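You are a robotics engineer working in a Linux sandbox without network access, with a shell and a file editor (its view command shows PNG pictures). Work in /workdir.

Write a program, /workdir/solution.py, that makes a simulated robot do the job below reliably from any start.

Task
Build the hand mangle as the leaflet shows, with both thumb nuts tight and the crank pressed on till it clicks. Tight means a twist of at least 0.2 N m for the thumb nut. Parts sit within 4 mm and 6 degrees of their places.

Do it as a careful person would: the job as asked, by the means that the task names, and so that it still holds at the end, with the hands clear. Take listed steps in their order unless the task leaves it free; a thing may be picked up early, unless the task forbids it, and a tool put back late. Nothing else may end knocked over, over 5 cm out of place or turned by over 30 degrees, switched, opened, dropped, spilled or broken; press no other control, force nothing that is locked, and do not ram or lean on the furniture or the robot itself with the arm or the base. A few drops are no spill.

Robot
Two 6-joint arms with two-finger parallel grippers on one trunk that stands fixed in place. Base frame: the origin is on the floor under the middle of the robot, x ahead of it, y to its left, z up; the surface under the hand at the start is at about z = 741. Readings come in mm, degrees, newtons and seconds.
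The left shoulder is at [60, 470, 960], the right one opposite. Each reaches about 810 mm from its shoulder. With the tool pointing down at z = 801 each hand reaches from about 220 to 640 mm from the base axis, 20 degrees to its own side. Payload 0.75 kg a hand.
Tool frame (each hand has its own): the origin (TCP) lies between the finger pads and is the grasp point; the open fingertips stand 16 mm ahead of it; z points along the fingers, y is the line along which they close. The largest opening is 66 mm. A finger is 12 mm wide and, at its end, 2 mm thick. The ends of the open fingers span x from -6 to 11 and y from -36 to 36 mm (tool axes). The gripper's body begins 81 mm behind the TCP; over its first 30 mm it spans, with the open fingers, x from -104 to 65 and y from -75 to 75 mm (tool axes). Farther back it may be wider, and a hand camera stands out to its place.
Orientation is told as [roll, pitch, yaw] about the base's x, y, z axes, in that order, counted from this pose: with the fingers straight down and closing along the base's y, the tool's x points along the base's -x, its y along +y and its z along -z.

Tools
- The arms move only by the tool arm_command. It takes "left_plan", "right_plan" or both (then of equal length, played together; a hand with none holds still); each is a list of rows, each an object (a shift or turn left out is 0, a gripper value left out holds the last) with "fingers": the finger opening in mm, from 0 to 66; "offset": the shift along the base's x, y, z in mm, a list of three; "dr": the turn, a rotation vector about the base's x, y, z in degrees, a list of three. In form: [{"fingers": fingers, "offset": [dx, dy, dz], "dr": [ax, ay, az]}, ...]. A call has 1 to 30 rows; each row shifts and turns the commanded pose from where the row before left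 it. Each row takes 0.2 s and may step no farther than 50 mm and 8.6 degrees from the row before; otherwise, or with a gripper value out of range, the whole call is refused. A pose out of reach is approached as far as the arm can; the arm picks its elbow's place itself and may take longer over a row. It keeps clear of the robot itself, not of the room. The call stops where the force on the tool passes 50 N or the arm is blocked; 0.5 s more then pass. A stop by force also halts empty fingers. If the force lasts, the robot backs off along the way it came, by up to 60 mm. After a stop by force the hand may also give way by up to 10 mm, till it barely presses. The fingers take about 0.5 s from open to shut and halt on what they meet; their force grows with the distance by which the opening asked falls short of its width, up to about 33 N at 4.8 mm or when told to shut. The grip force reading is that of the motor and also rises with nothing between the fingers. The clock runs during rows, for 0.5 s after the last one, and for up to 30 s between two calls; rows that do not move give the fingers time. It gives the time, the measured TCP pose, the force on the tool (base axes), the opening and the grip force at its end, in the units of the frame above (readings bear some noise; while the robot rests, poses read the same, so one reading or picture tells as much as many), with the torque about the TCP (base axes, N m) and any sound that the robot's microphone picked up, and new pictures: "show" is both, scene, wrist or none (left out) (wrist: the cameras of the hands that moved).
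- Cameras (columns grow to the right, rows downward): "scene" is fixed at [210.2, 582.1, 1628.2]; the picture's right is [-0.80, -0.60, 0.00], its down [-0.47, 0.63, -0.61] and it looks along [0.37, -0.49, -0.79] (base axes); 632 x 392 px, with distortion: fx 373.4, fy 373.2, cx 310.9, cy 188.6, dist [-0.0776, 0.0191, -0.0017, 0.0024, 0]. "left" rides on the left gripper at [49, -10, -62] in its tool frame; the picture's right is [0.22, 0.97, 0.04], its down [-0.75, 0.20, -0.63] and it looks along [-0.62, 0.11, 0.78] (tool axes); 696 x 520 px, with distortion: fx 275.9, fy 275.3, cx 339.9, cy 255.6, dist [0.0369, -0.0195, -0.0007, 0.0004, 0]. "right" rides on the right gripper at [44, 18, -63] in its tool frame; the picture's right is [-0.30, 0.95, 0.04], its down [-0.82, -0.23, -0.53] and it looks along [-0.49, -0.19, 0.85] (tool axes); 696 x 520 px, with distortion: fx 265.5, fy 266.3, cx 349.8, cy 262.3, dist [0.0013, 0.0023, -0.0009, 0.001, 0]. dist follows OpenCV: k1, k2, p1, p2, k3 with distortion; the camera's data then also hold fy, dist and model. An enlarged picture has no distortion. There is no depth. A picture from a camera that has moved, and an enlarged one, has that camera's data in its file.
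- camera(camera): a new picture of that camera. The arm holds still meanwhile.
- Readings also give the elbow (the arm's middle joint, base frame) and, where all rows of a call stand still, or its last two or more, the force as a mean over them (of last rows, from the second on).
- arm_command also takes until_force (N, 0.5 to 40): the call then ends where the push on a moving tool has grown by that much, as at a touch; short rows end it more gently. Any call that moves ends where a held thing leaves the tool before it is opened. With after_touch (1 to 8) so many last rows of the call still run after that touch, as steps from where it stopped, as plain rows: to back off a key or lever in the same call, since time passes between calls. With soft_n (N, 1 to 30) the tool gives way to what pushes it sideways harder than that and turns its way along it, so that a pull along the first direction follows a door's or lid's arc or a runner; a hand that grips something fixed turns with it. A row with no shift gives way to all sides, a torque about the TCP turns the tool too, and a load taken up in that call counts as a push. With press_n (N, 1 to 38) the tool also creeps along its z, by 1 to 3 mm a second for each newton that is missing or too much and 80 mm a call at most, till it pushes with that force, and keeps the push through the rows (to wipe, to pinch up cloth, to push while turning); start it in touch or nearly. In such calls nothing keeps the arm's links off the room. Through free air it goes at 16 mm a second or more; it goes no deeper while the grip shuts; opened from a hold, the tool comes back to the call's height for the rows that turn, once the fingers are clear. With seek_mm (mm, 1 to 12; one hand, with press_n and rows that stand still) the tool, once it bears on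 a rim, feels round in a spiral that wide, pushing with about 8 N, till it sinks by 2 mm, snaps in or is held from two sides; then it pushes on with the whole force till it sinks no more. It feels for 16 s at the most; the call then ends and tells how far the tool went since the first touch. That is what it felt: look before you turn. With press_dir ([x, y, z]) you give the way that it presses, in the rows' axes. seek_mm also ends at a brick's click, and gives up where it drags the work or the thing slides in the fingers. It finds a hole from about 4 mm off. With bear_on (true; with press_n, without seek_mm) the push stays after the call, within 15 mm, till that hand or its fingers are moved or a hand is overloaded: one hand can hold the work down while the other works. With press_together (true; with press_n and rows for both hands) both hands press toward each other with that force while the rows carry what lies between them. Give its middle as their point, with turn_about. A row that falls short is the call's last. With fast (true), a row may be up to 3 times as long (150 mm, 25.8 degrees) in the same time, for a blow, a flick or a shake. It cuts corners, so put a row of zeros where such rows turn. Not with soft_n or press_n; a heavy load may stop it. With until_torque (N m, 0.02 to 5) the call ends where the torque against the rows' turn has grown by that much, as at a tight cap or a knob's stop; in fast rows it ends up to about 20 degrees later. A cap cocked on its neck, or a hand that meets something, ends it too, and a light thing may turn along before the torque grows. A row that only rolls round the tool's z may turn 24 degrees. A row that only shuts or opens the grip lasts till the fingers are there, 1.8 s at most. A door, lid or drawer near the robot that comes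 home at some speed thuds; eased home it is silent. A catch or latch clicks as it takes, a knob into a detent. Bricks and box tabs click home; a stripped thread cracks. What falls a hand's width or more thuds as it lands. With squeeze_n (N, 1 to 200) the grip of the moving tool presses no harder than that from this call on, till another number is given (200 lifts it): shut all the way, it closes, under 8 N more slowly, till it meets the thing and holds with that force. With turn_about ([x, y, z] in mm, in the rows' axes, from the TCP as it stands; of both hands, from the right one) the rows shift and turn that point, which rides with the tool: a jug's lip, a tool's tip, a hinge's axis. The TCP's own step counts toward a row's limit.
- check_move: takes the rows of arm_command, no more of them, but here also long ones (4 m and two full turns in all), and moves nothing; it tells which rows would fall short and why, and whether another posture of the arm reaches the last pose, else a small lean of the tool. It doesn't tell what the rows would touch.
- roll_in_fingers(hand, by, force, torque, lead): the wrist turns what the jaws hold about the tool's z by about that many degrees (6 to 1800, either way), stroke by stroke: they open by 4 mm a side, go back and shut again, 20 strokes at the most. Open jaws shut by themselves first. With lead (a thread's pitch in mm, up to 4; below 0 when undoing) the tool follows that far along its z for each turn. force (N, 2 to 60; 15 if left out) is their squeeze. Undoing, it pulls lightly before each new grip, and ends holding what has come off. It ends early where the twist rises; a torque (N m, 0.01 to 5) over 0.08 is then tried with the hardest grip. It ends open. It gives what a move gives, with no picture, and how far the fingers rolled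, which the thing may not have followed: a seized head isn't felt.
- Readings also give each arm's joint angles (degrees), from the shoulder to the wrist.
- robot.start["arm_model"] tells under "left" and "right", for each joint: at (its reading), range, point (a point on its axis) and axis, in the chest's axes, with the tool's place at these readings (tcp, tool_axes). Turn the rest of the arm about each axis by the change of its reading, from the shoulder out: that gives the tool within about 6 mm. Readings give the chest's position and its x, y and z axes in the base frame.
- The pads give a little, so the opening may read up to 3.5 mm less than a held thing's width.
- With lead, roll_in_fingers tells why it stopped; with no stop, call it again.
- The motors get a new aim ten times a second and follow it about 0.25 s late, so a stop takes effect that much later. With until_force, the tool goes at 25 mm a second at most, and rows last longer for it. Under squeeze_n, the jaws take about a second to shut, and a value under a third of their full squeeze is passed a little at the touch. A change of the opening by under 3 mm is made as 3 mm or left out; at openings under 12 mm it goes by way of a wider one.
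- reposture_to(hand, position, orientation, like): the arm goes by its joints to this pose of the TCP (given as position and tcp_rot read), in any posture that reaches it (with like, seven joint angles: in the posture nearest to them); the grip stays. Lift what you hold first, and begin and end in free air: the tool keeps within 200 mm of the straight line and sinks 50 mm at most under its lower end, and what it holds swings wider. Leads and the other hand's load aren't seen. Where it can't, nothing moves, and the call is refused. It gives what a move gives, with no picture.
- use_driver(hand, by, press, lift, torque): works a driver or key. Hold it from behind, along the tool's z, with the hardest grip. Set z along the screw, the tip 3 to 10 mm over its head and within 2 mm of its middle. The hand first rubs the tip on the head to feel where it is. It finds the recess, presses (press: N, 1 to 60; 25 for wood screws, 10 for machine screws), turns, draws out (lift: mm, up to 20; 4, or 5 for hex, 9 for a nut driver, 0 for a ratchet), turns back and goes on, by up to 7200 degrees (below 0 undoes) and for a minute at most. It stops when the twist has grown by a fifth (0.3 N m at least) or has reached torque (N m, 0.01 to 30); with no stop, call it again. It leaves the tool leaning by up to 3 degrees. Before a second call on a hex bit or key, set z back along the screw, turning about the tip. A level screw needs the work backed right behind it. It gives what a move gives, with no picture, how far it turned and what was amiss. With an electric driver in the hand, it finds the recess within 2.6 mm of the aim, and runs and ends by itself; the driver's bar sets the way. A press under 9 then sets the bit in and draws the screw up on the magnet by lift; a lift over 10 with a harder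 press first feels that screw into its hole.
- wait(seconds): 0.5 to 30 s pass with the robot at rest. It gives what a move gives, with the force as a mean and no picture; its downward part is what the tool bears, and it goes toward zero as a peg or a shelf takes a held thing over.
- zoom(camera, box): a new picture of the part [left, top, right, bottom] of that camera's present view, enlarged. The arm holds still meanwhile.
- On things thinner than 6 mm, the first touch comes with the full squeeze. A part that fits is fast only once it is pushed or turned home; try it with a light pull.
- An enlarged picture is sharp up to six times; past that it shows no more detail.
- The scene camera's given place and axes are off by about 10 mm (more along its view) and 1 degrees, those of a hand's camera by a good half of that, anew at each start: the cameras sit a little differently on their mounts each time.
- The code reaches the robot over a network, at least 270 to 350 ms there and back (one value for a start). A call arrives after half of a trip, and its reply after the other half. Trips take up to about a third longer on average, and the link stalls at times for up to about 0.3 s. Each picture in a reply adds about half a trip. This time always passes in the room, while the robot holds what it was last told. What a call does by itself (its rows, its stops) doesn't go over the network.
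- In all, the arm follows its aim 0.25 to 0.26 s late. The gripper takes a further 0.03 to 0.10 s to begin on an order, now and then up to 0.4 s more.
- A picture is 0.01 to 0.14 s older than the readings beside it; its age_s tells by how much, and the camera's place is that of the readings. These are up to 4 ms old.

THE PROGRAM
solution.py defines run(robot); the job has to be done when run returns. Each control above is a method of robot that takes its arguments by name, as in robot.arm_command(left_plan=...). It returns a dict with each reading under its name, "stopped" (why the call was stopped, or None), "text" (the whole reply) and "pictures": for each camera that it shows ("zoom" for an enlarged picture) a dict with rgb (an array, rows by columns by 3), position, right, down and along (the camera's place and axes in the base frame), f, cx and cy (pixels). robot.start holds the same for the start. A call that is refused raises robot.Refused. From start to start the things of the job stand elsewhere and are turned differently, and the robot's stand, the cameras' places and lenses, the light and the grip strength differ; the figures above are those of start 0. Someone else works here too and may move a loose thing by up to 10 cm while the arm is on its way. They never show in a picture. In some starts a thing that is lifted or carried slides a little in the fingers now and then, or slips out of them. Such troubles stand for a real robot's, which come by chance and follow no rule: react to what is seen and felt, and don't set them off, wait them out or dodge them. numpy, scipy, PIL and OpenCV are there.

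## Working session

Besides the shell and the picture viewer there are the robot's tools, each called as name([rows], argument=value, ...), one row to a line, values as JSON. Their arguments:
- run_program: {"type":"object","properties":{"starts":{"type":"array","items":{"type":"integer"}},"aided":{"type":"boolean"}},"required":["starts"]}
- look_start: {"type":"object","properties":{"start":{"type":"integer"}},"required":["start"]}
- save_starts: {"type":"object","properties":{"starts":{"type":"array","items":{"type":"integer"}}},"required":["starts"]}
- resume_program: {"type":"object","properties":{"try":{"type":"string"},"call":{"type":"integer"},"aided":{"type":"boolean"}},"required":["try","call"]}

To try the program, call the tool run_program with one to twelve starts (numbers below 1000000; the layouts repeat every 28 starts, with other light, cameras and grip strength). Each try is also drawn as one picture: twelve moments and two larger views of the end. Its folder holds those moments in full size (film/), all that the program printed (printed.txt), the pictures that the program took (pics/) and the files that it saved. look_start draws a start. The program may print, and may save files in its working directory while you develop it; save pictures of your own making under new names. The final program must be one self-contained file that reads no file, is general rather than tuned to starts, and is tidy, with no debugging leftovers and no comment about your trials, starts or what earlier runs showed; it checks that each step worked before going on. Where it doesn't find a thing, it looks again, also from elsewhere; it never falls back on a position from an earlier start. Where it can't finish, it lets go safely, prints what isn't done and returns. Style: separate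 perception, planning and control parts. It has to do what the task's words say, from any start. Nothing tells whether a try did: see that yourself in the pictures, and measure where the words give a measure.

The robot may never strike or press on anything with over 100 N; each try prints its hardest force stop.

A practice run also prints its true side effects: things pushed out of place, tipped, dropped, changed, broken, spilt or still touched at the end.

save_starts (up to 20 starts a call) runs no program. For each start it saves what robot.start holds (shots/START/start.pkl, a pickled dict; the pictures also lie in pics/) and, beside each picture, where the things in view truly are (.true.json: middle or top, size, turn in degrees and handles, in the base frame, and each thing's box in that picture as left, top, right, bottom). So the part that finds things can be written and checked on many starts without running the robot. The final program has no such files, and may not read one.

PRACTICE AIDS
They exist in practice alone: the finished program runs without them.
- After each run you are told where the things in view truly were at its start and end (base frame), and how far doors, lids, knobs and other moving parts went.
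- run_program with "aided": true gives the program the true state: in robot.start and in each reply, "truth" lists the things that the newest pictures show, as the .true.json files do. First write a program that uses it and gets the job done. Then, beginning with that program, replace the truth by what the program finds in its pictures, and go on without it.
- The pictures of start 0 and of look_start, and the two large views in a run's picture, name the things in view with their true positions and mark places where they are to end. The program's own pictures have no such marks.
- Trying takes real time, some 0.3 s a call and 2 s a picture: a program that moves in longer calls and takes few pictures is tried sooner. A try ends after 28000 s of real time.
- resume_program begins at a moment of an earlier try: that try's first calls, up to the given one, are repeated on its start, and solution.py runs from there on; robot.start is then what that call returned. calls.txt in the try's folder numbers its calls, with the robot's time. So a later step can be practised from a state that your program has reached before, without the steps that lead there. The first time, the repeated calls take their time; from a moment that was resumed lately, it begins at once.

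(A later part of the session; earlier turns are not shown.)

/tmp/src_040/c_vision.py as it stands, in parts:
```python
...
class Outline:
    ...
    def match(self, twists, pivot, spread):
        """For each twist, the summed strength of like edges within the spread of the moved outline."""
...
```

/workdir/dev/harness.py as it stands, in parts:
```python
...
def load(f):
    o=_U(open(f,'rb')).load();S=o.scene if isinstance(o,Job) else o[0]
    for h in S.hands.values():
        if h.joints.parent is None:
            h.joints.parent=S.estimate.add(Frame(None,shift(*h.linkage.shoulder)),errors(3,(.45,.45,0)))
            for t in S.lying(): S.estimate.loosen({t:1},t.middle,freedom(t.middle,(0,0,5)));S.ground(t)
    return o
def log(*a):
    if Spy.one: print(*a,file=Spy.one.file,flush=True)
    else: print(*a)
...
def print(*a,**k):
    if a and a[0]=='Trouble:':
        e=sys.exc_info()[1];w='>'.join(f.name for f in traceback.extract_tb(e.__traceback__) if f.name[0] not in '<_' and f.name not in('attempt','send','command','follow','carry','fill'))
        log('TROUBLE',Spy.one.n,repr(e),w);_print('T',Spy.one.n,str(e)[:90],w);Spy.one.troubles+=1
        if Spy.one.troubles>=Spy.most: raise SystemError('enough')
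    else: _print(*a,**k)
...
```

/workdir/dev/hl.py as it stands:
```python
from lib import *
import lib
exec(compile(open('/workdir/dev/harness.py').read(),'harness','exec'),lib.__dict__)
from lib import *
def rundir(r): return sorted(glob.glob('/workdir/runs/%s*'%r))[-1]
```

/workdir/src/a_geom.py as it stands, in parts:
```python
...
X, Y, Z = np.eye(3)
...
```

run_program(starts=[0,1,3,4,5,7,13], aided=true)

```text
start 0: the program ran to its end; ended at 2000 s after 1021 calls; force stops 0; side effects: none; picture: runs/041_start0/film.png
truly, at the start (base frame, mm): mangle base middle [527.0, -15.0, 790.0], turned -92.0 degrees; drip pan middle [584.0, 199.0, 757.0], turned 171.0 degrees; feed shelf middle [369.0, 180.0, 754.0], turned -90.0 degrees; top bar middle [519.0, 277.0, 754.0], turned 171.0 degrees; long axle roller middle [535.0, 425.0, 769.0], turned 81.0 degrees; short axle roller middle [521.0, 352.0, 769.0], turned 81.0 degrees; square post middle [570.0, -244.0, 845.0], turned -164.0 degrees; beech bearing middle [633.0, -38.0, 758.0], turned -167.0 degrees; red bearing middle [515.0, -298.0, 770.0], turned -92.0 degrees; black bearing middle [499.0, -362.0, 759.0], turned -118.0 degrees; pressure spring middle [474.0, -404.0, 761.0], turned 17.0 degrees; thick washer middle [379.0, -339.0, 757.0], turned 88.0 degrees; square post middle [589.0, -294.0, 845.0], turned 2.0 degrees; beech bearing middle [580.0, -515.0, 758.0], turned -135.0 degrees; red bearing middle [408.0, -46.0, 764.0], turned 11.0 degrees; black bearing middle [323.0, -13.0, 753.0], turned -53.0 degrees
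truly, at the end (base frame, mm): mangle base middle [442.0, 13.0, 790.0], turned -88.0 degrees; drip pan middle [447.0, 15.0, 763.0], turned 92.0 degrees; feed shelf middle [392.0, 12.0, 833.0], turned 92.0 degrees; top bar middle [476.0, 15.0, 922.0], turned 93.0 degrees; long axle roller middle [449.0, 2.0, 819.0], turned 3.0 degrees; short axle roller middle [448.0, 14.0, 863.0], turned -177.0 degrees; beech bearing middle [456.0, 132.0, 803.0], turned -89.0 degrees; red bearing middle [467.0, -103.0, 842.0], turned -87.0 degrees; black bearing middle [467.0, -103.0, 875.0], turned -88.0 degrees; thick washer middle [470.0, 132.0, 931.0], turned -138.0 degrees; beech bearing middle [466.0, -103.0, 803.0], turned -87.0 degrees; red bearing middle [456.0, 132.0, 842.0], turned -89.0 degrees; black bearing middle [456.0, 131.0, 875.0], turned -89.0 degrees; pressure spring middle [470.0, 132.0, 901.0], turned 93.0 degrees; thumb nut middle [470.0, 132.0, 941.0], turned -55.0 degrees; thumb nut middle [482.0, -102.0, 941.0], turned 113.0 degrees
T 840 the right camera doesn't show the crank in its place hang>swing>look
T 880 the right camera doesn't show the crank in its place hang>swing>reach_for>look
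T 919 the right camera doesn't show the crank in its place hang>swing>reach_for>look
T 958 the right camera doesn't show the crank in its place hang>swing>reach_for>look
[]
calls 1021 time 2000.2 cpu 188 MB 347

start 1: the program ran to its end; ended at 1386 s after 703 calls; force stops 0; side effects: none; picture: runs/041_start1/film.png
truly, at the start (base frame, mm): mangle base middle [594.0, 32.0, 784.0], turned -111.0 degrees; drip pan middle [681.0, 245.0, 751.0], turned -177.0 degrees; feed shelf middle [457.0, 186.0, 748.0], turned -105.0 degrees; top bar middle [605.0, 312.0, 748.0], turned -175.0 degrees; long axle roller middle [577.0, 380.0, 763.0], turned -87.0 degrees; short axle roller middle [587.0, 456.0, 763.0], turned -87.0 degrees; square post middle [673.0, -230.0, 839.0], turned 86.0 degrees; beech bearing middle [473.0, 57.0, 752.0], turned -148.0 degrees; red bearing middle [577.0, -299.0, 763.0], turned -169.0 degrees; black bearing middle [636.0, -521.0, 747.0], turned 159.0 degrees; pressure spring middle [516.0, -309.0, 755.0], turned -6.0 degrees; thick washer middle [444.0, -313.0, 751.0], turned 67.0 degrees; square post middle [659.0, -294.0, 839.0], turned 69.0 degrees; beech bearing middle [698.0, -394.0, 755.0], turned 84.0 degrees; red bearing middle [604.0, -192.0, 763.0], turned -122.0 degrees; black bearing middle [438.0, -35.0, 747.0], turned 120.0 degrees
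truly, at the end (base frame, mm): mangle base middle [473.0, 30.0, 784.0], turned -99.0 degrees; drip pan middle [479.0, 28.0, 757.0], turned 81.0 degrees; feed shelf middle [653.0, 546.0, 743.0], turned 0.0 degrees; top bar middle [605.0, 312.0, 748.0], turned -175.0 degrees; long axle roller middle [475.0, 14.0, 813.0], turned 171.0 degrees; short axle roller middle [480.0, 28.0, 857.0], turned 171.0 degrees; square post middle [525.0, 140.0, 845.0], turned -99.0 degrees; beech bearing middle [510.0, 142.0, 797.0], turned -99.0 degrees; red bearing middle [474.0, -88.0, 835.0], turned -99.0 degrees; black bearing middle [474.0, -89.0, 869.0], turned -99.0 degrees; pressure spring middle [515.0, -317.0, 755.0], turned -6.0 degrees; thick washer middle [445.0, -322.0, 751.0], turned 68.0 degrees; square post middle [488.0, -91.0, 845.0], turned 81.0 degrees; beech bearing middle [474.0, -89.0, 797.0], turned -98.0 degrees; red bearing middle [511.0, 143.0, 835.0], turned -99.0 degrees; black bearing middle [511.0, 143.0, 869.0], turned -100.0 degrees
T 41 the left camera doesn't show the beech bearing in its place make_room>lay_out>pick>reach_for>look
T 213 stopped in row 4 (right hand): the arm was blocked; the commanded pose is now the measured hand_over>travel
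T 336 the right camera doesn't show the beech bearing in its place pick>reach_for>look
T 376 the right camera doesn't show the beech bearing in its place pick>reach_for>look
T 468 stopped in row 5 (left hand): the held thing left the tool; the commanded pose is now the  pick>glide>push
T 703 the right camera doesn't show the pressure spring in its place pick>reach_for>look
SystemError('enough') [('harness', 3050), ('script', 3060), ('build', 2886), ('attempt', 2877), ('print', 3025)] if Spy.one.troubles>=Spy.most: raise SystemError('enough')
["a pressure spring isn't in its place", "a pressure spring isn't in its place", "a top bar isn't in its place"]
calls 703 time 1385.2 cpu 172 MB 338

start 3: the program ran to its end; ended at 834 s after 445 calls; force stops 0; side effects: none; picture: runs/041_start3/film.png
truly, at the start (base frame, mm): mangle base middle [547.0, -62.0, 782.0], turned -91.0 degrees; drip pan middle [351.0, 16.0, 744.0], turned -46.0 degrees; feed shelf middle [364.0, 205.0, 747.0], turned 171.0 degrees; top bar middle [431.0, 256.0, 747.0], turned 170.0 degrees; long axle roller middle [450.0, 328.0, 762.0], turned 89.0 degrees; short axle roller middle [453.0, 403.0, 762.0], turned 89.0 degrees; square post middle [645.0, -261.0, 837.0], turned -92.0 degrees; beech bearing middle [720.0, -464.0, 754.0], turned 112.0 degrees; red bearing middle [580.0, -315.0, 762.0], turned 78.0 degrees; black bearing middle [419.0, -138.0, 745.0], turned 7.0 degrees; pressure spring middle [518.0, -392.0, 754.0], turned 43.0 degrees; thick washer middle [456.0, -413.0, 750.0], turned -82.0 degrees; square post middle [652.0, -326.0, 837.0], turned -75.0 degrees; beech bearing middle [331.0, -329.0, 750.0], turned -166.0 degrees; red bearing middle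 [351.0, -126.0, 756.0], turned 177.0 degrees; black bearing middle [474.0, -337.0, 751.0], turned -143.0 degrees
truly, at the end (base frame, mm): mangle base middle [425.0, -13.0, 782.0], turned -91.0 degrees; drip pan middle [431.0, -12.0, 756.0], turned -91.0 degrees; feed shelf middle [364.0, 205.0, 747.0], turned 171.0 degrees; top bar middle [431.0, 256.0, 747.0], turned 170.0 degrees; long axle roller middle [450.0, 328.0, 762.0], turned 89.0 degrees; short axle roller middle [453.0, 403.0, 762.0], turned 89.0 degrees; square post middle [460.0, 103.0, 843.0], turned -1.0 degrees; beech bearing middle [719.0, -464.0, 754.0], turned 112.0 degrees; red bearing middle [579.0, -315.0, 762.0], turned 78.0 degrees; black bearing middle [531.0, 491.0, 745.0], turned 119.0 degrees; pressure spring middle [517.0, -392.0, 754.0], turned 43.0 degrees; thick washer middle [456.0, -414.0, 750.0], turned -82.0 degrees; square post middle [456.0, -131.0, 843.0], turned -91.0 degrees; beech bearing middle [446.0, 103.0, 795.0], turned -91.0 degrees; red bearing middle [331.0, 476.0, 756.0], turned 90.0 degrees; black bearing middle [473.0, -337.0, 751.0], turned -143.0 degrees
T 42 the fingers are held up on their way round the drip pan make_room>lay_out>pick>reach_for
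T 80 the right camera doesn't show the black bearing in its place make_room>lay_out>pick>reach_for>look
T 321 the right camera doesn't show the beech bearing in its place pick>reach_for>look
T 363 the right camera doesn't show the beech bearing in its place pick>reach_for>look
T 404 the right camera doesn't show the beech bearing in its place pick>reach_for>look
T 445 the right camera doesn't show the beech bearing in its place pick>reach_for>look
SystemError('enough') [('harness', 3050), ('script', 3060), ('build', 2886), ('attempt', 2877), ('print', 3025)] if Spy.one.troubles>=Spy.most: raise SystemError('enough')
["a beech bearing isn't in its place", "a long axle roller isn't in its place", "a red bearing isn't in its place"]
calls 445 time 833.9 cpu 114 MB 329

start 4: the program ran to its end; ended at 717 s after 348 calls; force stops 0; side effects: none; picture: runs/041_start4/film.png
truly, at the start (base frame, mm): mangle base middle [513.0, -31.0, 789.0], turned -100.0 degrees; drip pan middle [558.0, 193.0, 757.0], turned 167.0 degrees; feed shelf middle [391.0, 196.0, 754.0], turned -179.0 degrees; top bar middle [479.0, 263.0, 754.0], turned -175.0 degrees; long axle roller middle [487.0, 332.0, 769.0], turned 90.0 degrees; short axle roller middle [488.0, 407.0, 769.0], turned 90.0 degrees; square post middle [594.0, -250.0, 844.0], turned 98.0 degrees; beech bearing middle [496.0, -558.0, 757.0], turned -103.0 degrees; red bearing middle [519.0, -327.0, 769.0], turned 76.0 degrees; black bearing middle [404.0, -518.0, 752.0], turned 32.0 degrees; pressure spring middle [349.0, -321.0, 761.0], turned 35.0 degrees; thick washer middle [386.0, -373.0, 757.0], turned -95.0 degrees; square post middle [593.0, -315.0, 844.0], turned 89.0 degrees;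 beech bearing middle [763.0, -413.0, 757.0], turned 56.0 degrees; red bearing middle [327.0, -128.0, 763.0], turned -130.0 degrees; black bearing middle [278.0, -241.0, 752.0], turned 169.0 degrees
truly, at the end (base frame, mm): mangle base middle [417.0, -8.0, 789.0], turned -94.0 degrees; drip pan middle [423.0, -8.0, 763.0], turned 86.0 degrees; feed shelf middle [391.0, 196.0, 754.0], turned -179.0 degrees; top bar middle [479.0, 263.0, 754.0], turned -175.0 degrees; long axle roller middle [487.0, 332.0, 769.0], turned 90.0 degrees; short axle roller middle [488.0, 407.0, 769.0], turned 90.0 degrees; square post middle [458.0, 106.0, 850.0], turned 176.0 degrees; beech bearing middle [496.0, -558.0, 757.0], turned -103.0 degrees; red bearing middle [517.0, -329.0, 769.0], turned 76.0 degrees; black bearing middle [404.0, -518.0, 752.0], turned 32.0 degrees; pressure spring middle [347.0, -323.0, 761.0], turned 36.0 degrees; thick washer middle [384.0, -376.0, 757.0], turned -95.0 degrees; square post middle [442.0, -127.0, 850.0], turned -4.0 degrees; beech bearing middle [730.0, -354.0, 773.0], turned 38.0 degrees; red bearing middle [322.0, 514.0, 763.0], turned -1.0 degrees; black bearing middle [278.0, -241.0, 752.0], turned 170.0 degrees
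T 67 stopped in row 11 (left hand): the held thing left the tool; the commanded pose is now the make_room>slide_base>push_together
T 124 stopped in row 13 (left hand): the held thing left the tool; the commanded pose is now the make_room>slide_base>push_together
T 280 stopped in row 9 (right hand): the held thing left the tool; the commanded pose is now the put>bring_over>travel
T 328 the fingers close to 32 mm on the beech bearing pick>grip
T 337 the fingers close to 32 mm on the beech bearing pick>grip
T 348 the fingers close to 32 mm on the beech bearing pick>grip
SystemError('enough') [('harness', 3050), ('script', 3060), ('build', 2886), ('attempt', 2877), ('print', 3025)] if Spy.one.troubles>=Spy.most: raise SystemError('enough')
["a beech bearing isn't in its place", "a beech bearing isn't in its place", "a long axle roller isn't in its place"]
calls 348 time 716.5 cpu 134 MB 486

start 5: the program ran to its end; ended at 1870 s after 979 calls; force stops 0; side effects: none; picture: runs/041_start5/film.png
truly, at the start (base frame, mm): mangle base middle [520.0, 30.0, 791.0], turned -92.0 degrees; drip pan middle [609.0, 250.0, 759.0], turned -9.0 degrees; feed shelf middle [404.0, 223.0, 756.0], turned -94.0 degrees; top bar middle [527.0, 331.0, 756.0], turned -176.0 degrees; long axle roller middle [535.0, 467.0, 771.0], turned 88.0 degrees; short axle roller middle [530.0, 392.0, 771.0], turned 88.0 degrees; square post middle [571.0, -212.0, 846.0], turned 154.0 degrees; beech bearing middle [308.0, -236.0, 765.0], turned -156.0 degrees; red bearing middle [491.0, -268.0, 771.0], turned 62.0 degrees; black bearing middle [394.0, -4.0, 754.0], turned -29.0 degrees; pressure spring middle [426.0, -311.0, 763.0], turned 126.0 degrees; thick washer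 middle [367.0, -299.0, 759.0], turned 82.0 degrees; square post middle [552.0, -267.0, 846.0], turned 16.0 degrees; beech bearing middle [266.0, -310.0, 764.0], turned -99.0 degrees; red bearing middle [547.0, -430.0, 769.0], turned -47.0 degrees; black bearing middle [306.0, -391.0, 760.0], turned 155.0 degrees
truly, at the end (base frame, mm): mangle base middle [458.0, 96.0, 791.0], turned -92.0 degrees; drip pan middle [462.0, 94.0, 765.0], turned -92.0 degrees; feed shelf middle [408.0, 97.0, 834.0], turned -92.0 degrees; top bar middle [493.0, 97.0, 923.0], turned 88.0 degrees; long axle roller middle [464.0, 84.0, 820.0], turned 178.0 degrees; short axle roller middle [465.0, 99.0, 865.0], turned 178.0 degrees; beech bearing middle [482.0, 213.0, 804.0], turned -96.0 degrees; red bearing middle [482.0, 213.0, 843.0], turned -95.0 degrees; black bearing middle [482.0, 213.0, 877.0], turned -95.0 degrees; pressure spring middle [495.0, 212.0, 902.0], turned 148.0 degrees; thick washer middle [495.0, 213.0, 932.0], turned 51.0 degrees; red bearing middle [474.0, -21.0, 843.0], turned -92.0 degrees; thumb nut middle [496.0, 213.0, 943.0], turned 18.0 degrees; thumb nut middle [489.0, -21.0, 943.0], turned 18.0 degrees
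T 927 no hand can turn the crank hang>plan_swing
T 927 no hand can turn the crank hang>plan_swing
T 927 no hand can turn the crank hang>plan_swing
T 927 no hand can turn the crank hang>plan_swing
T 941 the left camera doesn't show the base in its place put>bring_over>look
[]
calls 979 time 1870.4 cpu 234 MB 379

start 7: the program ran to its end; ended at 2258 s after 1195 calls; force stops 0; side effects: mangle crank is still touched; picture: runs/041_start7/film.png
truly, at the start (base frame, mm): mangle base middle [533.0, 42.0, 796.0], turned -103.0 degrees; drip pan middle [611.0, 295.0, 764.0], turned 173.0 degrees; feed shelf middle [390.0, 194.0, 755.0], turned 21.0 degrees; top bar middle [542.0, 371.0, 761.0], turned -1.0 degrees; long axle roller middle [539.0, 433.0, 776.0], turned -94.0 degrees; short axle roller middle [546.0, 508.0, 776.0], turned -94.0 degrees; square post middle [592.0, -183.0, 851.0], turned 4.0 degrees; beech bearing middle [340.0, -40.0, 764.0], turned -43.0 degrees; red bearing middle [530.0, -216.0, 776.0], turned -92.0 degrees; black bearing middle [635.0, -79.0, 759.0], turned -24.0 degrees; pressure spring middle [470.0, -278.0, 768.0], turned -21.0 degrees; thick washer middle [402.0, -288.0, 764.0], turned -90.0 degrees; square post middle [614.0, -249.0, 851.0], turned 1.0 degrees; beech bearing middle [768.0, -255.0, 764.0], turned 90.0 degrees; red bearing middle [335.0, -333.0, 776.0], turned 94.0 degrees; black bearing middle [399.0, -459.0, 759.0], turned 111.0 degrees
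truly, at the end (base frame, mm): mangle base middle [530.0, 61.0, 796.0], turned -100.0 degrees; drip pan middle [536.0, 59.0, 770.0], turned 78.0 degrees; feed shelf middle [337.0, 152.0, 755.0], turned 91.0 degrees; top bar middle [578.0, 55.0, 929.0], turned -93.0 degrees; long axle roller middle [550.0, 44.0, 826.0], turned 177.0 degrees; short axle roller middle [551.0, 58.0, 870.0], turned -3.0 degrees; square post middle [585.0, 171.0, 858.0], turned -10.0 degrees; beech bearing middle [571.0, 172.0, 810.0], turned -98.0 degrees; red bearing middle [571.0, 173.0, 848.0], turned -98.0 degrees; black bearing middle [571.0, 173.0, 882.0], turned -98.0 degrees; pressure spring middle [584.0, 172.0, 908.0], turned -79.0 degrees; thick washer middle [584.0, 173.0, 938.0], turned 88.0 degrees; square post middle [572.0, -62.0, 858.0], turned 83.0 degrees; beech bearing middle [558.0, -60.0, 809.0], turned -97.0 degrees; red bearing middle [558.0, -60.0, 848.0], turned -97.0 degrees; black bearing middle [559.0, -60.0, 882.0], turned -96.0 degrees
T 330 the long axle roller doesn't go into its place put
T 700 the top bar doesn't go into its place put
T 916 a pose is out of reach of the left arm tighten>screw_down>push>line
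T 1097 stopped in row 10 (right hand): the held thing left the tool; the commanded pose is now th pick>reach_for>travel
T 1191 the crank doesn't go into its place put
T 1195 the right camera doesn't show the base in its place put>bring_over>look
SystemError('enough') [('harness', 3050), ('script', 3060), ('build', 2886), ('attempt', 2877), ('print', 3025)] if Spy.one.troubles>=Spy.most: raise SystemError('enough')
["a crank isn't in its place", "a feed shelf isn't in its place"]
calls 1195 time 2256.8 cpu 261 MB 354

start 13: the program ran to its end; ended at 2112 s after 1146 calls; force stops 1, the hardest at 50 N; side effects: none; picture: runs/041_start13/film.png
truly, at the start (base frame, mm): mangle base middle [557.0, 55.0, 792.0], turned -96.0 degrees; drip pan middle [656.0, 246.0, 760.0], turned 168.0 degrees; feed shelf middle [402.0, 117.0, 751.0], turned -47.0 degrees; top bar middle [594.0, 326.0, 757.0], turned 167.0 degrees; long axle roller middle [610.0, 399.0, 772.0], turned 77.0 degrees; short axle roller middle [628.0, 472.0, 772.0], turned 77.0 degrees; square post middle [595.0, -184.0, 847.0], turned -22.0 degrees; beech bearing middle [710.0, -370.0, 760.0], turned -56.0 degrees; red bearing middle [510.0, -208.0, 772.0], turned -166.0 degrees; black bearing middle [261.0, -339.0, 761.0], turned 113.0 degrees; pressure spring middle [405.0, -262.0, 764.0], turned 120.0 degrees; thick washer middle [365.0, -263.0, 760.0], turned 75.0 degrees; square post middle [572.0, -276.0, 847.0], turned 151.0 degrees; beech bearing middle [428.0, -142.0, 766.0], turned -82.0 degrees; red bearing middle [342.0, 8.0, 766.0], turned 27.0 degrees; black bearing middle [493.0, -305.0, 761.0], turned 40.0 degrees
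truly, at the end (base frame, mm): mangle base middle [479.0, 39.0, 792.0], turned -111.0 degrees; drip pan middle [485.0, 37.0, 766.0], turned 69.0 degrees; feed shelf middle [432.0, 58.0, 835.0], turned 69.0 degrees; top bar middle [510.0, 28.0, 924.0], turned 69.0 degrees; long axle roller middle [480.0, 26.0, 821.0], turned -21.0 degrees; short axle roller middle [484.0, 37.0, 866.0], turned -21.0 degrees; beech bearing middle [455.0, -77.0, 805.0], turned -111.0 degrees; red bearing middle [455.0, -77.0, 844.0], turned -111.0 degrees; black bearing middle [455.0, -77.0, 878.0], turned -111.0 degrees; pressure spring middle [468.0, -81.0, 903.0], turned -86.0 degrees; beech bearing middle [539.0, 142.0, 805.0], turned -113.0 degrees; red bearing middle [539.0, 142.0, 844.0], turned -113.0 degrees; black bearing middle [538.0, 143.0, 878.0], turned -113.0 degrees; pressure spring middle [551.0, 138.0, 903.0], turned 170.0 degrees; thumb nut middle [551.0, 137.0, 944.0], turned 42.0 degrees; thumb nut middle [468.0, -82.0, 944.0], turned 23.0 degrees
T 303 the long axle roller doesn't go into its place put
T 318 the long axle roller doesn't go into its place put
T 517 stopped in row 4 (right hand): the held thing left the tool; the commanded pose is now the pick>glide>push
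T 1015 stopped in row 5 (right hand): the force on the tool passed its limit at 50 N (the reading pick>reach_for>travel
["a square post isn't in its place"]
calls 1146 time 2111.8 cpu 233 MB 332
```

```bash
sort -k2 -n /tmp/mem.txt | tail -1; awk 'NR%60==0' /tmp/mem.txt | tr '\n' ';'; cd /workdir/dev; cat lg.sh lk.py; du -sh ../runs/041_start0; grep -hE "^SLID" ../runs/041_start*/log.txt
```

```text
13:01:37 1643 6.19
13:03:23 1337 3.08;13:08:24 1359 0.92;13:13:25 1351 0.97;13:18:26 1016 0.42;13:23:27 1001 0.35;13:28:28 1049 0.57;13:33:29 979 0.35;13:38:30 991 0.42;13:43:31 953 0.08;13:48:32 949 0.02;13:53:33 955 0.07;# lg.sh run [from] [to]: compact log
f=$(ls -d /workdir/runs/$1* | tail -1)/log.txt
python - $f ${2:-0} ${3:-99999} <<'P'
import sys,re
n=None;s=open(sys.argv[1]).read().replace('\n      off',' off')
for l in s.split('\n'):
    m=re.match(r'\s*(?:#|CK )(\d+)',l)
    if m: n=int(m[1])
    if n is None or int(sys.argv[2])<=n<=int(sys.argv[3]): print(re.sub(r'(\d)\.(?=[ \]])',r'\1',re.sub(r'\[ ','[',re.sub(r' +',' ',l))).replace(' ]',']').replace('-0 ','0 ').replace('-0]','0]'))
P
"lk.py run n n n: redo looks and draw"
from hl import *
ims=[];a=[x for x in sys.argv[2:] if x[0]!='-'];sc=2 if '-2' in sys.argv else 1
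for n in a:
    S,shot,w=load(rundir(sys.argv[1])+'/look_%04d.pkl'%int(n))
    if '-b' not in sys.argv: S.observe(shot,*w)
    im=cv2.resize(shot.rgb,None,fx=sc,fy=sc,interpolation=cv2.INTER_CUBIC)
    for t in S.things if '-n' not in sys.argv else []:
        if t.kind in FIXTURES: continue
        for x,y in np.rint((Outline(shot,t.kind.shape,t.pose,S.bodies(t),900).pixels+.5)*sc-.5).astype(int): im[y,x]=(255,255,0) if t.holder else (0,255,255)
    if sc==2:
        c=shot.pixels(shot.hand.tool.pose[:3,3]+15*shot.hand.tool.pose[:3,2]);im=cv2.getRectSubPix(im,(600,520),tuple(np.rint(c*2)+.5))
    ims.append(im)
mont(ims,min(2,len(ims)) if len(ims)<5 else 3,'../m.png',a)
317M	../runs/041_start0
SLIDE [523.  -17.1 -92.1] [433.1  13.  -88.1]
SLID [437.8   9.8 -87.8]
SLIDE [ 595.9   31.9 -111.2] [465.   32.1 -99.2]
SLID [473.9  29.2 -98.9]
SLIDE [561.5  49.8 -96.3] [461.5  59.8 -96.3]
SLID [460.9  58.8 -97. ]
SLIDE [543.4 -63.5 -91.4] [414.7 -13.7 -91.4]
SLID [421.5 -15.  -91.2]
SLIDE [511.5 -23.6 -99.3] [411.6  -3.6 -95.3]
SLIDE [ 477.9  -20.8 -100.2] [407.9  -0.8 -92.2]
SLIDE [440.  -10.9 -95.8] [410.   -0.9 -91.8]
SLID [414.7  -2.1 -93. ]
SLIDE [521.9  29.4 -91.7] [441.8  49.5 -95.7]
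SLID [447.7  46.4 -95.3]
SLIDE [ 540.    39.3 -103.8] [ 460.    69.4 -107.9]
SLID [ 463.6   67.1 -107.3]
```

```bash
cd /workdir/dev; sed -i 's#/workdir/runs/\$1\* | tail -1#/workdir/runs/$1* | head -1#' lg.sh; sed -i "s#'%r))\[-1\]#'%r))[0]#" hl.py; f(){ bash lg.sh $1 $2 $3 | cut -c1-230 | grep -vE "^ #[0-9]+ [LR][0-9]+ z[0-9]+ F-?[0-9]+ *$|^CK"; echo; }; f 041_start1 40 41;f 041_start1 209 213; f 041_start1 333 336; f 041_start1 376 376; f 041_start1 414 422; f 041_start1 463 468; f 041_start1 701 703; grep SURVEY ../runs/041_start*/log.txt | grep -v "gone \[\] new \[\] missing \[\]" | sed 's/array//g; s#../runs/041_##; s/  */ /g'
```

```text
 #40 L3 z802 F2 off 1.8,0.3,-1.4
 #41 base 49/510 | beech 10>13/351 e? | shelf 80/177 | black 92/42
TROUBLE 41 Lost("the left camera doesn't show the beech bearing in its place") make_room>lay_out>pick>reach_for>look

 #209 R5 z839 F5 off -1.1,2.0,-0.2
 #210 R1 z839 F4 w13.3 
 #211 R6 z871 F-14 off -4.0,-2.3,-15.5 r1.4
 #212 post* 89/211 d0.7,4.9 e(0,-1,0) | post 14/235
HANDOVER post right (0, 0, 100) (0, 0, 160)
 #213 R30 z860 F-1 {'stopped': 'stopped in row 4 (right hand): the arm was blocked; the commanded pose is now the measured one'} 
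TROUBLE 213 Lost('stopped in row 4 (right hand): the arm was blocked; the commanded pose is now the measured one') hand_over>travel

PICK beech right pinch (0, -28, 23) skew [0 0] lean 31/37 from [711.7 -395.4 736.2] to [489.1 -90.8 778.9] seat t674
 #334 R1 z1099 F-2 w44.1 
 #336 beech 46>47/292 e(-29,3,2) | red 93/131 d2.8,0.4
TROUBLE 336 Lost("the right camera doesn't show the beech bearing in its place") pick>reach_for>look

 #376 beech 48>55/289 e(-28,4,2) | red 92/150 d0.9,0.2
TROUBLE 376 Lost("the right camera doesn't show the beech bearing in its place") pick>reach_for>look

 #415 beech 91/294 d0.5,0.9 e(2,-1,-1)
 #416 R3 z792 F2 off 0.0,-2.1,1.0
 #417 beech 85/359 d0.6,1.0 e(2,-1,-1)
 #418 R5 z765 F2 off -0.6,1.4,-0.8
 #419 R1 z765 F2 w29.2 
 #420 R4 z797 F-5 off 1.1,-1.3,-0.9
 #421 beech* 88/345 d0.9,1.7 e(1,-1,0)
PUT beech right pinch (0, -14, 23) skew [0 0] lean 30/31 from [717.6 -394.9 768.8] to [370 -476 735.4] table t862

 #463 long 88/358 d1.0,0.2 e(2,0,-0) | short 78/209 | bar 72/348 d1.1,0.4
 #464 L3 z793 F2 off 0.3,0.0,-0.9
 #465 long 89/408 e(2,0,-0) | short 91/169 | bar 89/329
 #466 L5 z766 F2 off 0.3,-0.1,-0.0
 #467 L1 z767 F4 w43.3 
 #468 L5 z813 F-1 {'stopped': 'stopped in row 5 (left hand): the held thing left the tool; the commanded pose is now the measured one'} 
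TROUBLE 468 Lost('stopped in row 5 (left hand): the held thing left the tool; the commanded pose is now the measured one') pick>glide>push

 #701 spring 70>74/123 d2.2,1.3 e? | nut 81/77
 #702 R4 z792 F2 off -1.7,0.3,0.4
 #703 spring 49>55/185 e? | washer 61/120 d0.8,0.5 | nut 71/105 d0.5,1.0
TROUBLE 703 Lost("the right camera doesn't show the pressure spring in its place") pick>reach_for>look


start1/log.txt:SURVEY gone [('beech', ([474.4, 56.8, 751.6]))] new [('beech', ([409. , 54. , 751.3]), 0)] missing []
start1/log.txt:SURVEY gone [('beech', ([ 700.2, -392.6, 753.9]))] new [('beech', ([ 730.4, -397.8, 750.6]), 0)] missing []
start1/log.txt:SURVEY gone [] new [('long', ([582.9, 379.9, 761.7]), 0)] missing []
start13/log.txt:SURVEY gone [] new [('black', ([ 270.6, -335.2, 759.5]), 0)] missing []
start3/log.txt:SURVEY gone [('black', ([ 416.7, -139. , 742.8]))] new [('black', ([357.5, -92.4, 744.1]), 2)] missing []
start4/log.txt:SURVEY gone [] new [('beech', ([ 733.7, -346.8, 770.6]), 93)] missing []
start7/log.txt:SURVEY gone [('crank', ([ 610.9, -375.6, 763.5]))] new [('crank', ([ 611.5, -388.4, 761.8]), 3)] missing []
```

```bash
cd /workdir/dev; python - <<'E'
s=open('lk.py').read()
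s=s.replace("    S,shot,w=load(rundir(sys.argv[1])+'/look_%04d.pkl'%int(n))","    k,_,n=n.rpartition(':');S,shot,w=load(rundir(sys.argv[1]+('_start'+k if k else ''))+'/look_%04d.pkl'%int(n))")
open('lk.py','w').write(s)
E
cat mont.py ../mont.py 2>/dev/null | head -20; python lk.py 041 1:41 1:336 1:703 3:321 3:80 0:880 >/dev/null
```

```text
import sys,pickle
from PIL import Image,ImageDraw
def mont(ims,cols,out,labels=None,scale=1.0):
    ims=[i if isinstance(i,Image.Image) else Image.fromarray(i) for i in ims]
    if scale!=1: ims=[i.resize((int(i.width*scale),int(i.height*scale)),Image.LANCZOS) for i in ims]
    w=max(i.width for i in ims);h=max(i.height for i in ims)
    rows=(len(ims)+cols-1)//cols
    M=Image.new('RGB',(w*cols,h*rows))
    d=ImageDraw.Draw(M)
    for k,i in enumerate(ims):
        M.paste(i,((k%cols)*w,(k//cols)*h))
        if labels: d.text(((k%cols)*w+3,(k//cols)*h+3),str(labels[k]),fill=(255,255,0))
    M.save(out)
if __name__=='__main__':
    out=sys.argv[1];cols=int(sys.argv[2]);sc=float(sys.argv[3])
    mont([Image.open(f).convert('RGB') for f in sys.argv[4:]],cols,out,[f.split('/')[-1] for f in sys.argv[4:]],sc)
```

View /workdir/m.png

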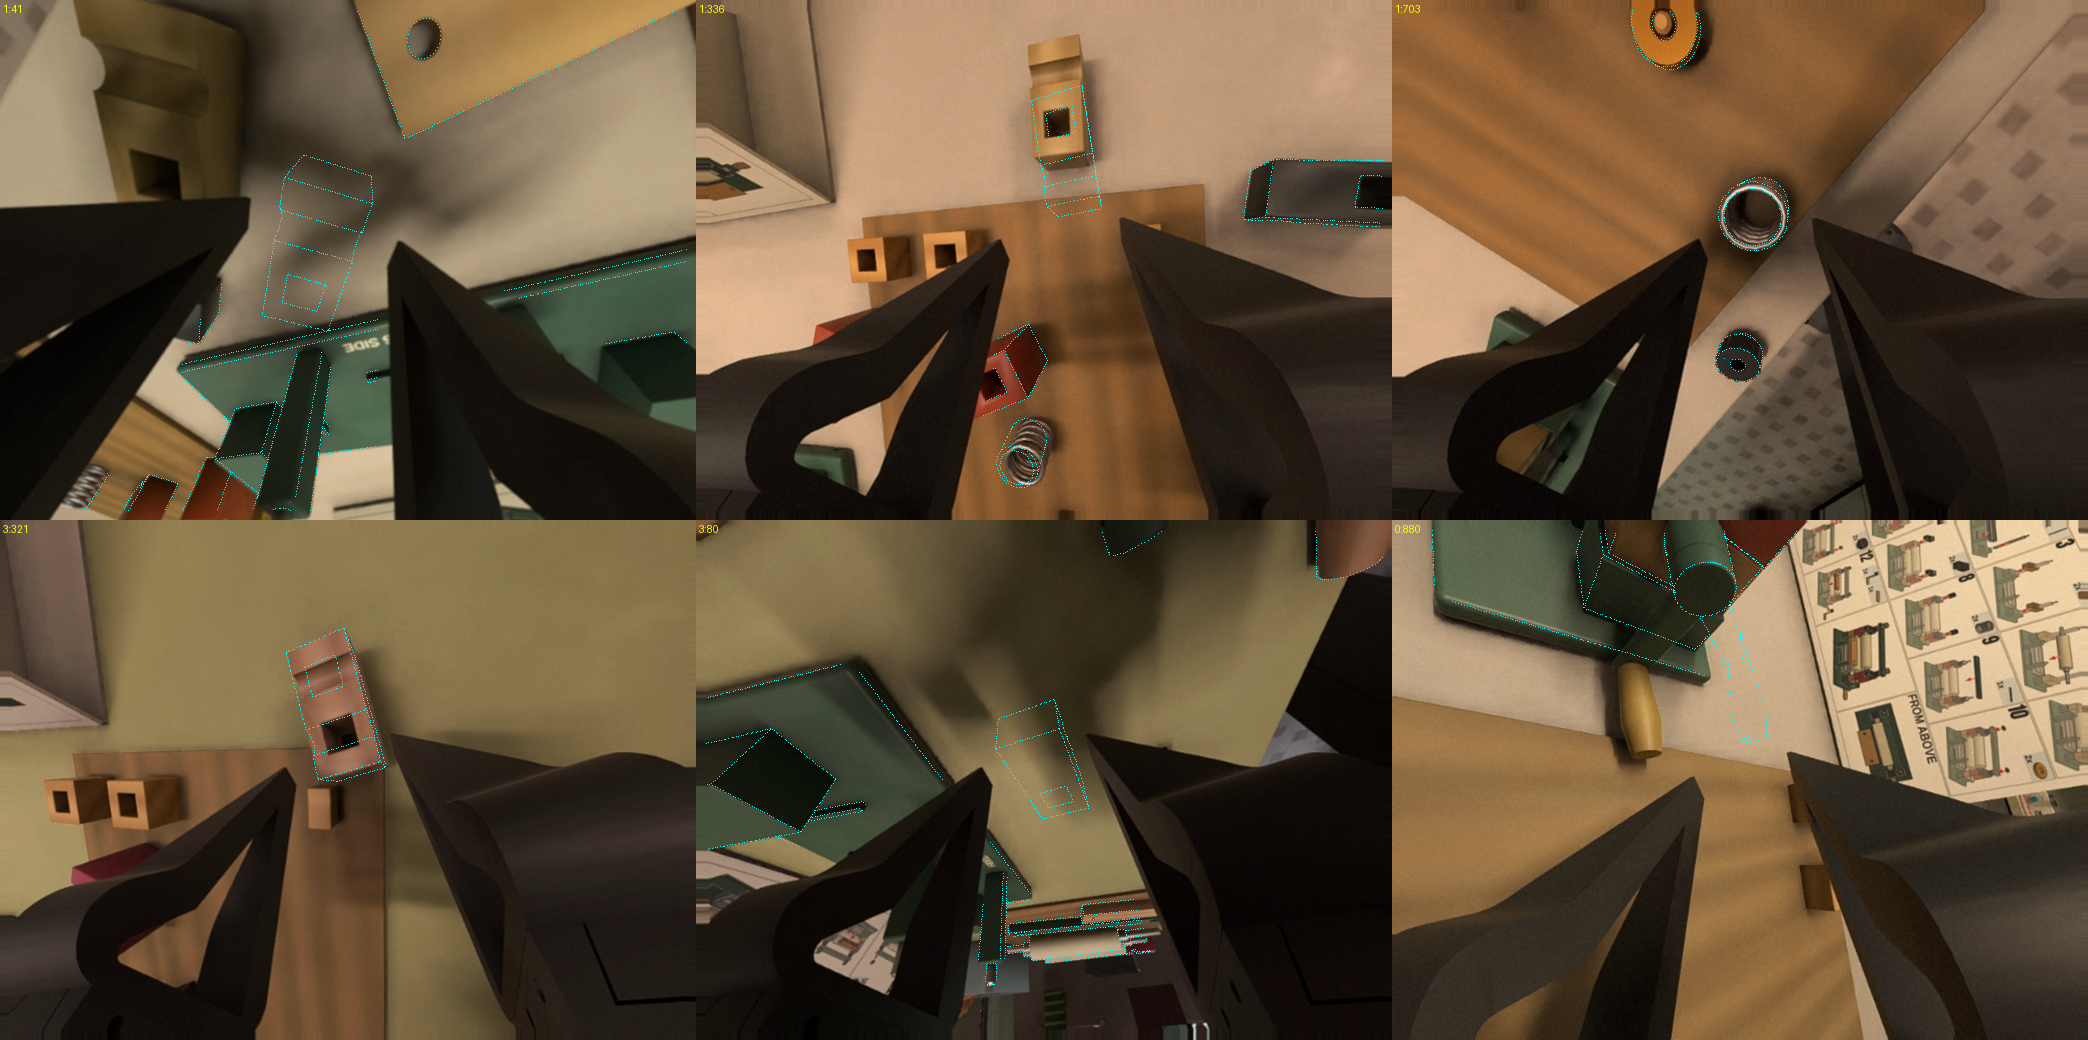

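```bash
cd /workdir/dev; cat > ms.py <<'E'
import re,glob,sys,collections,numpy as np
M=collections.defaultdict(list);Z=collections.defaultdict(list)
for f in glob.glob('/workdir/runs/%s*/log.txt'%sys.argv[1]):
    cur=mode=None
    for l in open(f):
        if l[:4] in('PICK','PUT '): mode,cur=l.split()[:2]
        if 'seated' in l: Z[cur].append([float(x) for x in l.split('[')[1].strip(']\n').split()])
        if re.match(r'  #\d+ [a-z]',l):
            for n,h,m in re.findall(r'([a-z]+)(\*?) (?:\d+>)?(\d+)/',l):
                if n==cur or (n=='base' and mode=='PUT'): M[n+h].append(int(m))
print(' '.join('%s %s'%(n,'/'.join('%d'%x for x in np.percentile(m,[0,3,15,50]))) for n,m in sorted(M.items())))
np.set_printoptions(precision=1,suppress=True)
for n,z in Z.items(): print(n,len(z),np.mean(z,0),abs(np.array(z)).max(0))
E
python ms.py 041;  f(){ bash lg.sh $1 $2 $3 | cut -c1-200 | grep -vE "^ #[0-9]+ [LR][0-9]+ z[0-9]+ F-?[0-9]+ *$|^CK|^TROU"; echo; }; f 041_start1 204 209; f 041_start3 35 42; f 041_start4 63 67; f 041_start4 274 280;  f 041_start4 322 328
```

```text
bar 76/77/81/85 bar* 79/80/82/86 base 0/63/73/80 beech 13/49/55/82 beech* 67/75/79/83 black 11/72/77/84 black* 69/70/73/77 crank 29/29/64/75 crank* 69/70/74/77 long 75/75/81/86 long* 68/69/76/80 nut 52/58/63/68 nut* 55/58/61/69 pan 67/68/72/80 pan* 64/65/74/78 post 14/64/73/81 post* 68/72/78/84 red 70/73/80/87 red* 70/75/80/84 shelf 69/69/75/86 shelf* 77/77/82/88 short 69/69/71/84 short* 70/70/76/81 spring 55/55/59/72 spring* 60/60/64/68 washer 61/68/71/79 washer* 67/69/71/76
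pan 7 [ 0.6  0.3 -0.8  0.1 -0.2 -0.2] [1.3 1.4 1.1 0.4 0.7 0.9]
post 14 [ 0.1 -0.3  0.   0.1  0.  -0.2] [0.8 1.1 0.5 1.1 0.4 3. ]
beech 11 [ 0.   0.  -0.1  0.1  0.1 -0.7] [0.7 0.6 0.5 0.3 1.  4.1]
long 5 [0.7 1.1 0.  0.  0.2 0.1] [2.2 1.6 1.1 0.  0.3 0.3]
red 10 [-0.2 -0.2  0.  -0.4 -0.1  0.1] [1.1 1.  0.4 1.8 0.9 1.1]
short 5 [-0.4  1.1 -0.6  0.   0.4  0.2] [2.  1.8 2.  0.  0.7 0.4]
black 10 [0.1 0.5 0.4 0.1 0.3 0.1] [1.2 1.7 1.8 1.1 2.6 0.6]
spring 8 [-0.2  0.6 -0.2 -0.2 -0.3  0. ] [2.2 2.1 1.7 1.4 2.2 0. ]
bar 4 [ 0.4  0.3 -1.   0.4  0.2  0.1] [1.2 1.  1.2 1.4 0.6 0.2]
washer 8 [ 0.3  0.1 -1.2 -0.  -0.2  0. ] [2.  1.2 1.9 0.5 0.8 0. ]
nut 8 [0.1 0.3 8.7 0.4 0.5 0.1] [ 1.3  2.  11.2  1.8  3.6  0.2]
crank 3 [-22.2  -6.1   1.8 167.3   0.6   0.6] [ 60.3   8.6   2.5 179.    2.7   2.8]
shelf 3 [-0.2  0.1 -0.4  0.1  0.6  0.1] [1.2 0.3 0.5 0.4 0.7 0.2]
 #204 R1 z1098 F2 w27.7 
 #206 post 91/333 d1.3,3.5 e(1,-1,-1) | post 94/268 d0.9,1.8 | red 87/255
 #207 R3 z842 F4 off -0.0,-0.8,-0.3
 #208 post 88/346 d0.4,1.0 e(1,-1,-1) | post 92/239 | red 88/199
 #209 R5 z839 F5 off -1.1,2.0,-0.2

SURVEY gone [] new [] missing []
PICK pan right pinch (0, 0, 14) skew [0 0] lean 7/7 from [349.1 15.2 730.1] to [440 -588 732.6] table t68
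 #38 base 65/428 d1.7,0.2 | pan 69>72/553 d1.9,0.4 e(-3,-1,-5)
 #39 R4 z788 F2 off -2.5,-1.6,-4.5 r1.1
 #40 base 55/340 d1.3,0.1 | pan 70>67/653 d1.0,0.3 e(-3,-1,-4) | red 92/122 d0.5,0.7
 #41 R4 z768 F3 off 0.8,4.0,5.0 r0.7
 #42 R6 z837 F-5 off 0.2,0.3,-1.2
PICK pan right pinch (0, 0, 14) skew [0 0] lean 7/7 from [348.3 15.1 730.5] to [440 -588 732.3] table t109

 #63 base 76/592 e(-1,8,-1) | crank 74/140 d1.5,0.4
 #64 R5 z785 F3 off 1.1,1.2,1.2
 #65 L1 z786 F1 w33.9 
 #66 R1 z784 F2 w33.9 
 #67 L17 z784 F-1 {'stopped': 'stopped in row 11 (left hand): the held thing left the tool; the commanded pose is now the measured one'} 
 #67 R17 z781 F0 {'stopped': 'stopped in row 11 (left hand): the held thing left the tool; the commanded pose is now the measured one'} 

 #274 R4 z789 F2 off -0.6,1.5,-0.1
 #275 beech 84/456 e(5,11,-1)
 #276 R5 z764 F2 off 0.2,1.6,-1.2
 #277 R1 z764 F5 w29.1 
 #278 R4 z792 F-5 off -1.2,-0.0,-5.7
 #279 beech* 83/380 d8.8,24.0 e(5,11,-1)
PUT beech right pinch (0, 7, 23) skew [0 0] lean 38/37 from [757.1 -387.4 770.3] to [300 -84 740] table t554
 #280 R30 z845 F-1 {'stopped': 'stopped in row 9 (right hand): the held thing left the tool; the commanded pose is now the measured one'} 

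 #322 beech 52>54/191 d4.5,1.8 e(4,10,-5)
 #323 R4 z821 F2 off -1.2,-1.7,0.2
 #324 beech 68>75/221 d3.9,2.3 e(3,9,-7) | spring 78/98 d2.7,0.1
 #325 R5 z792 F3 off 1.9,-0.5,-0.7
 #326 R1 z794 F3 w32.2 
 #327 R1 z793 F2 w48.2 
 #328 R6 z840 F-3 off 2.6,1.8,-2.0
PICK beech right pinch (0, -36, 23) skew [-20 0] lean 41/45 from [723.9 -361.1 752.8] to [300 39.5 758.1] table t667
```

```bash
cd /workdir/dev; grep -A12 -hE "^PICK.*skew \[ *(-?[1-9]|-?0\. +-?[1-9])" ../runs/041_start*/log.txt | grep -E "^PICK|w[0-9]|\*" | grep -v "z1[01]" | cut -c1-90 | sed 's/  */ /g' | tr '\n' ' ' | sed 's/PICK/\n/g'; python lk.py 041 -2 4:279 4:324 >/dev/null
```

```text
 beech right pinch (0, 7, 23) skew [-20. -22.] lean 37/37 from [633.1 -53.9 740.8] to   #175 R1 z964 F2 w56.3   #181 R1 z776 F4 w29.5   #183 beech* 84/438 d11.1,25.8 e(-2,-3,-0) 
 crank right pinch (18, 0, -28) skew [ 0. 12.] lean 22/82 from [ 627.8 -376.3 753.4]   #801 R1 z978 F0 w24.8   #807 R1 z767 F4 w6.7   #809 crank* 64>71/281 d6.5,16.0  
 black left pinch (0, -38, 16) skew [-20. -12.] lean 15/15 from [427. -42.9 734.3] to  #94 L1 z830 F-3 w56.2   #101 L1 z763 F1 w29.2  
 pan left pinch (74.3, 0, 12) skew [ 0. -12.] lean 0/0 from [683.4 244.2 739.7] to [4  #151 L1 z813 F-4 w19.9   #157 L1 z762 F2 w2.0   #159 pan* 65>66/581 d2.2,5.4 e(5,-3,-17) | bar 92/384 
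 beech right pinch (0, 7, 23) skew [20. 12.] lean 37/37 from [ 757. -394.3 739.4] to  #271 R1 z947 F1 w56.0   #277 R1 z764 F5 w29.1   #279 beech* 83/380 d8.8,24.0 e(5,11,-1) 
 beech right pinch (0, -36, 23) skew [ 0. -12.] lean 33/37 from [ 723.9 -361.1 757.7  #326 R1 z794 F3 w32.2   #327 R1 z793 F2 w48.2  
 beech right pinch (0, -36, 23) skew [-20. 0.] lean 41/45 from [ 723.9 -361.1 752.8  #329 R1 z840 F-4 w56.0   #335 R1 z792 F3 w32.2   #336 R1 z791 F2 w56.0  
 beech right pinch (0, -36, 23) skew [-20. 0.] lean 41/45 from [ 723.8 -363.3 752.  
 beech right pinch (0, -36, 23) skew [0. 0.] lean 41/45 from [ 720.8 -355.1 751.8] to  #340 R1 z848 F-4 w44.2   #346 R1 z794 F2 w32.2  
 beech right pinch (0, 7, 23) skew [20. 12.] lean 45/45 from [ 757.7 -260.7 746.6] to  #261 R1 z776 F4 w29.0   #263 beech* 85/387 d8.3,22.2 e(3,-6,-1) 
```

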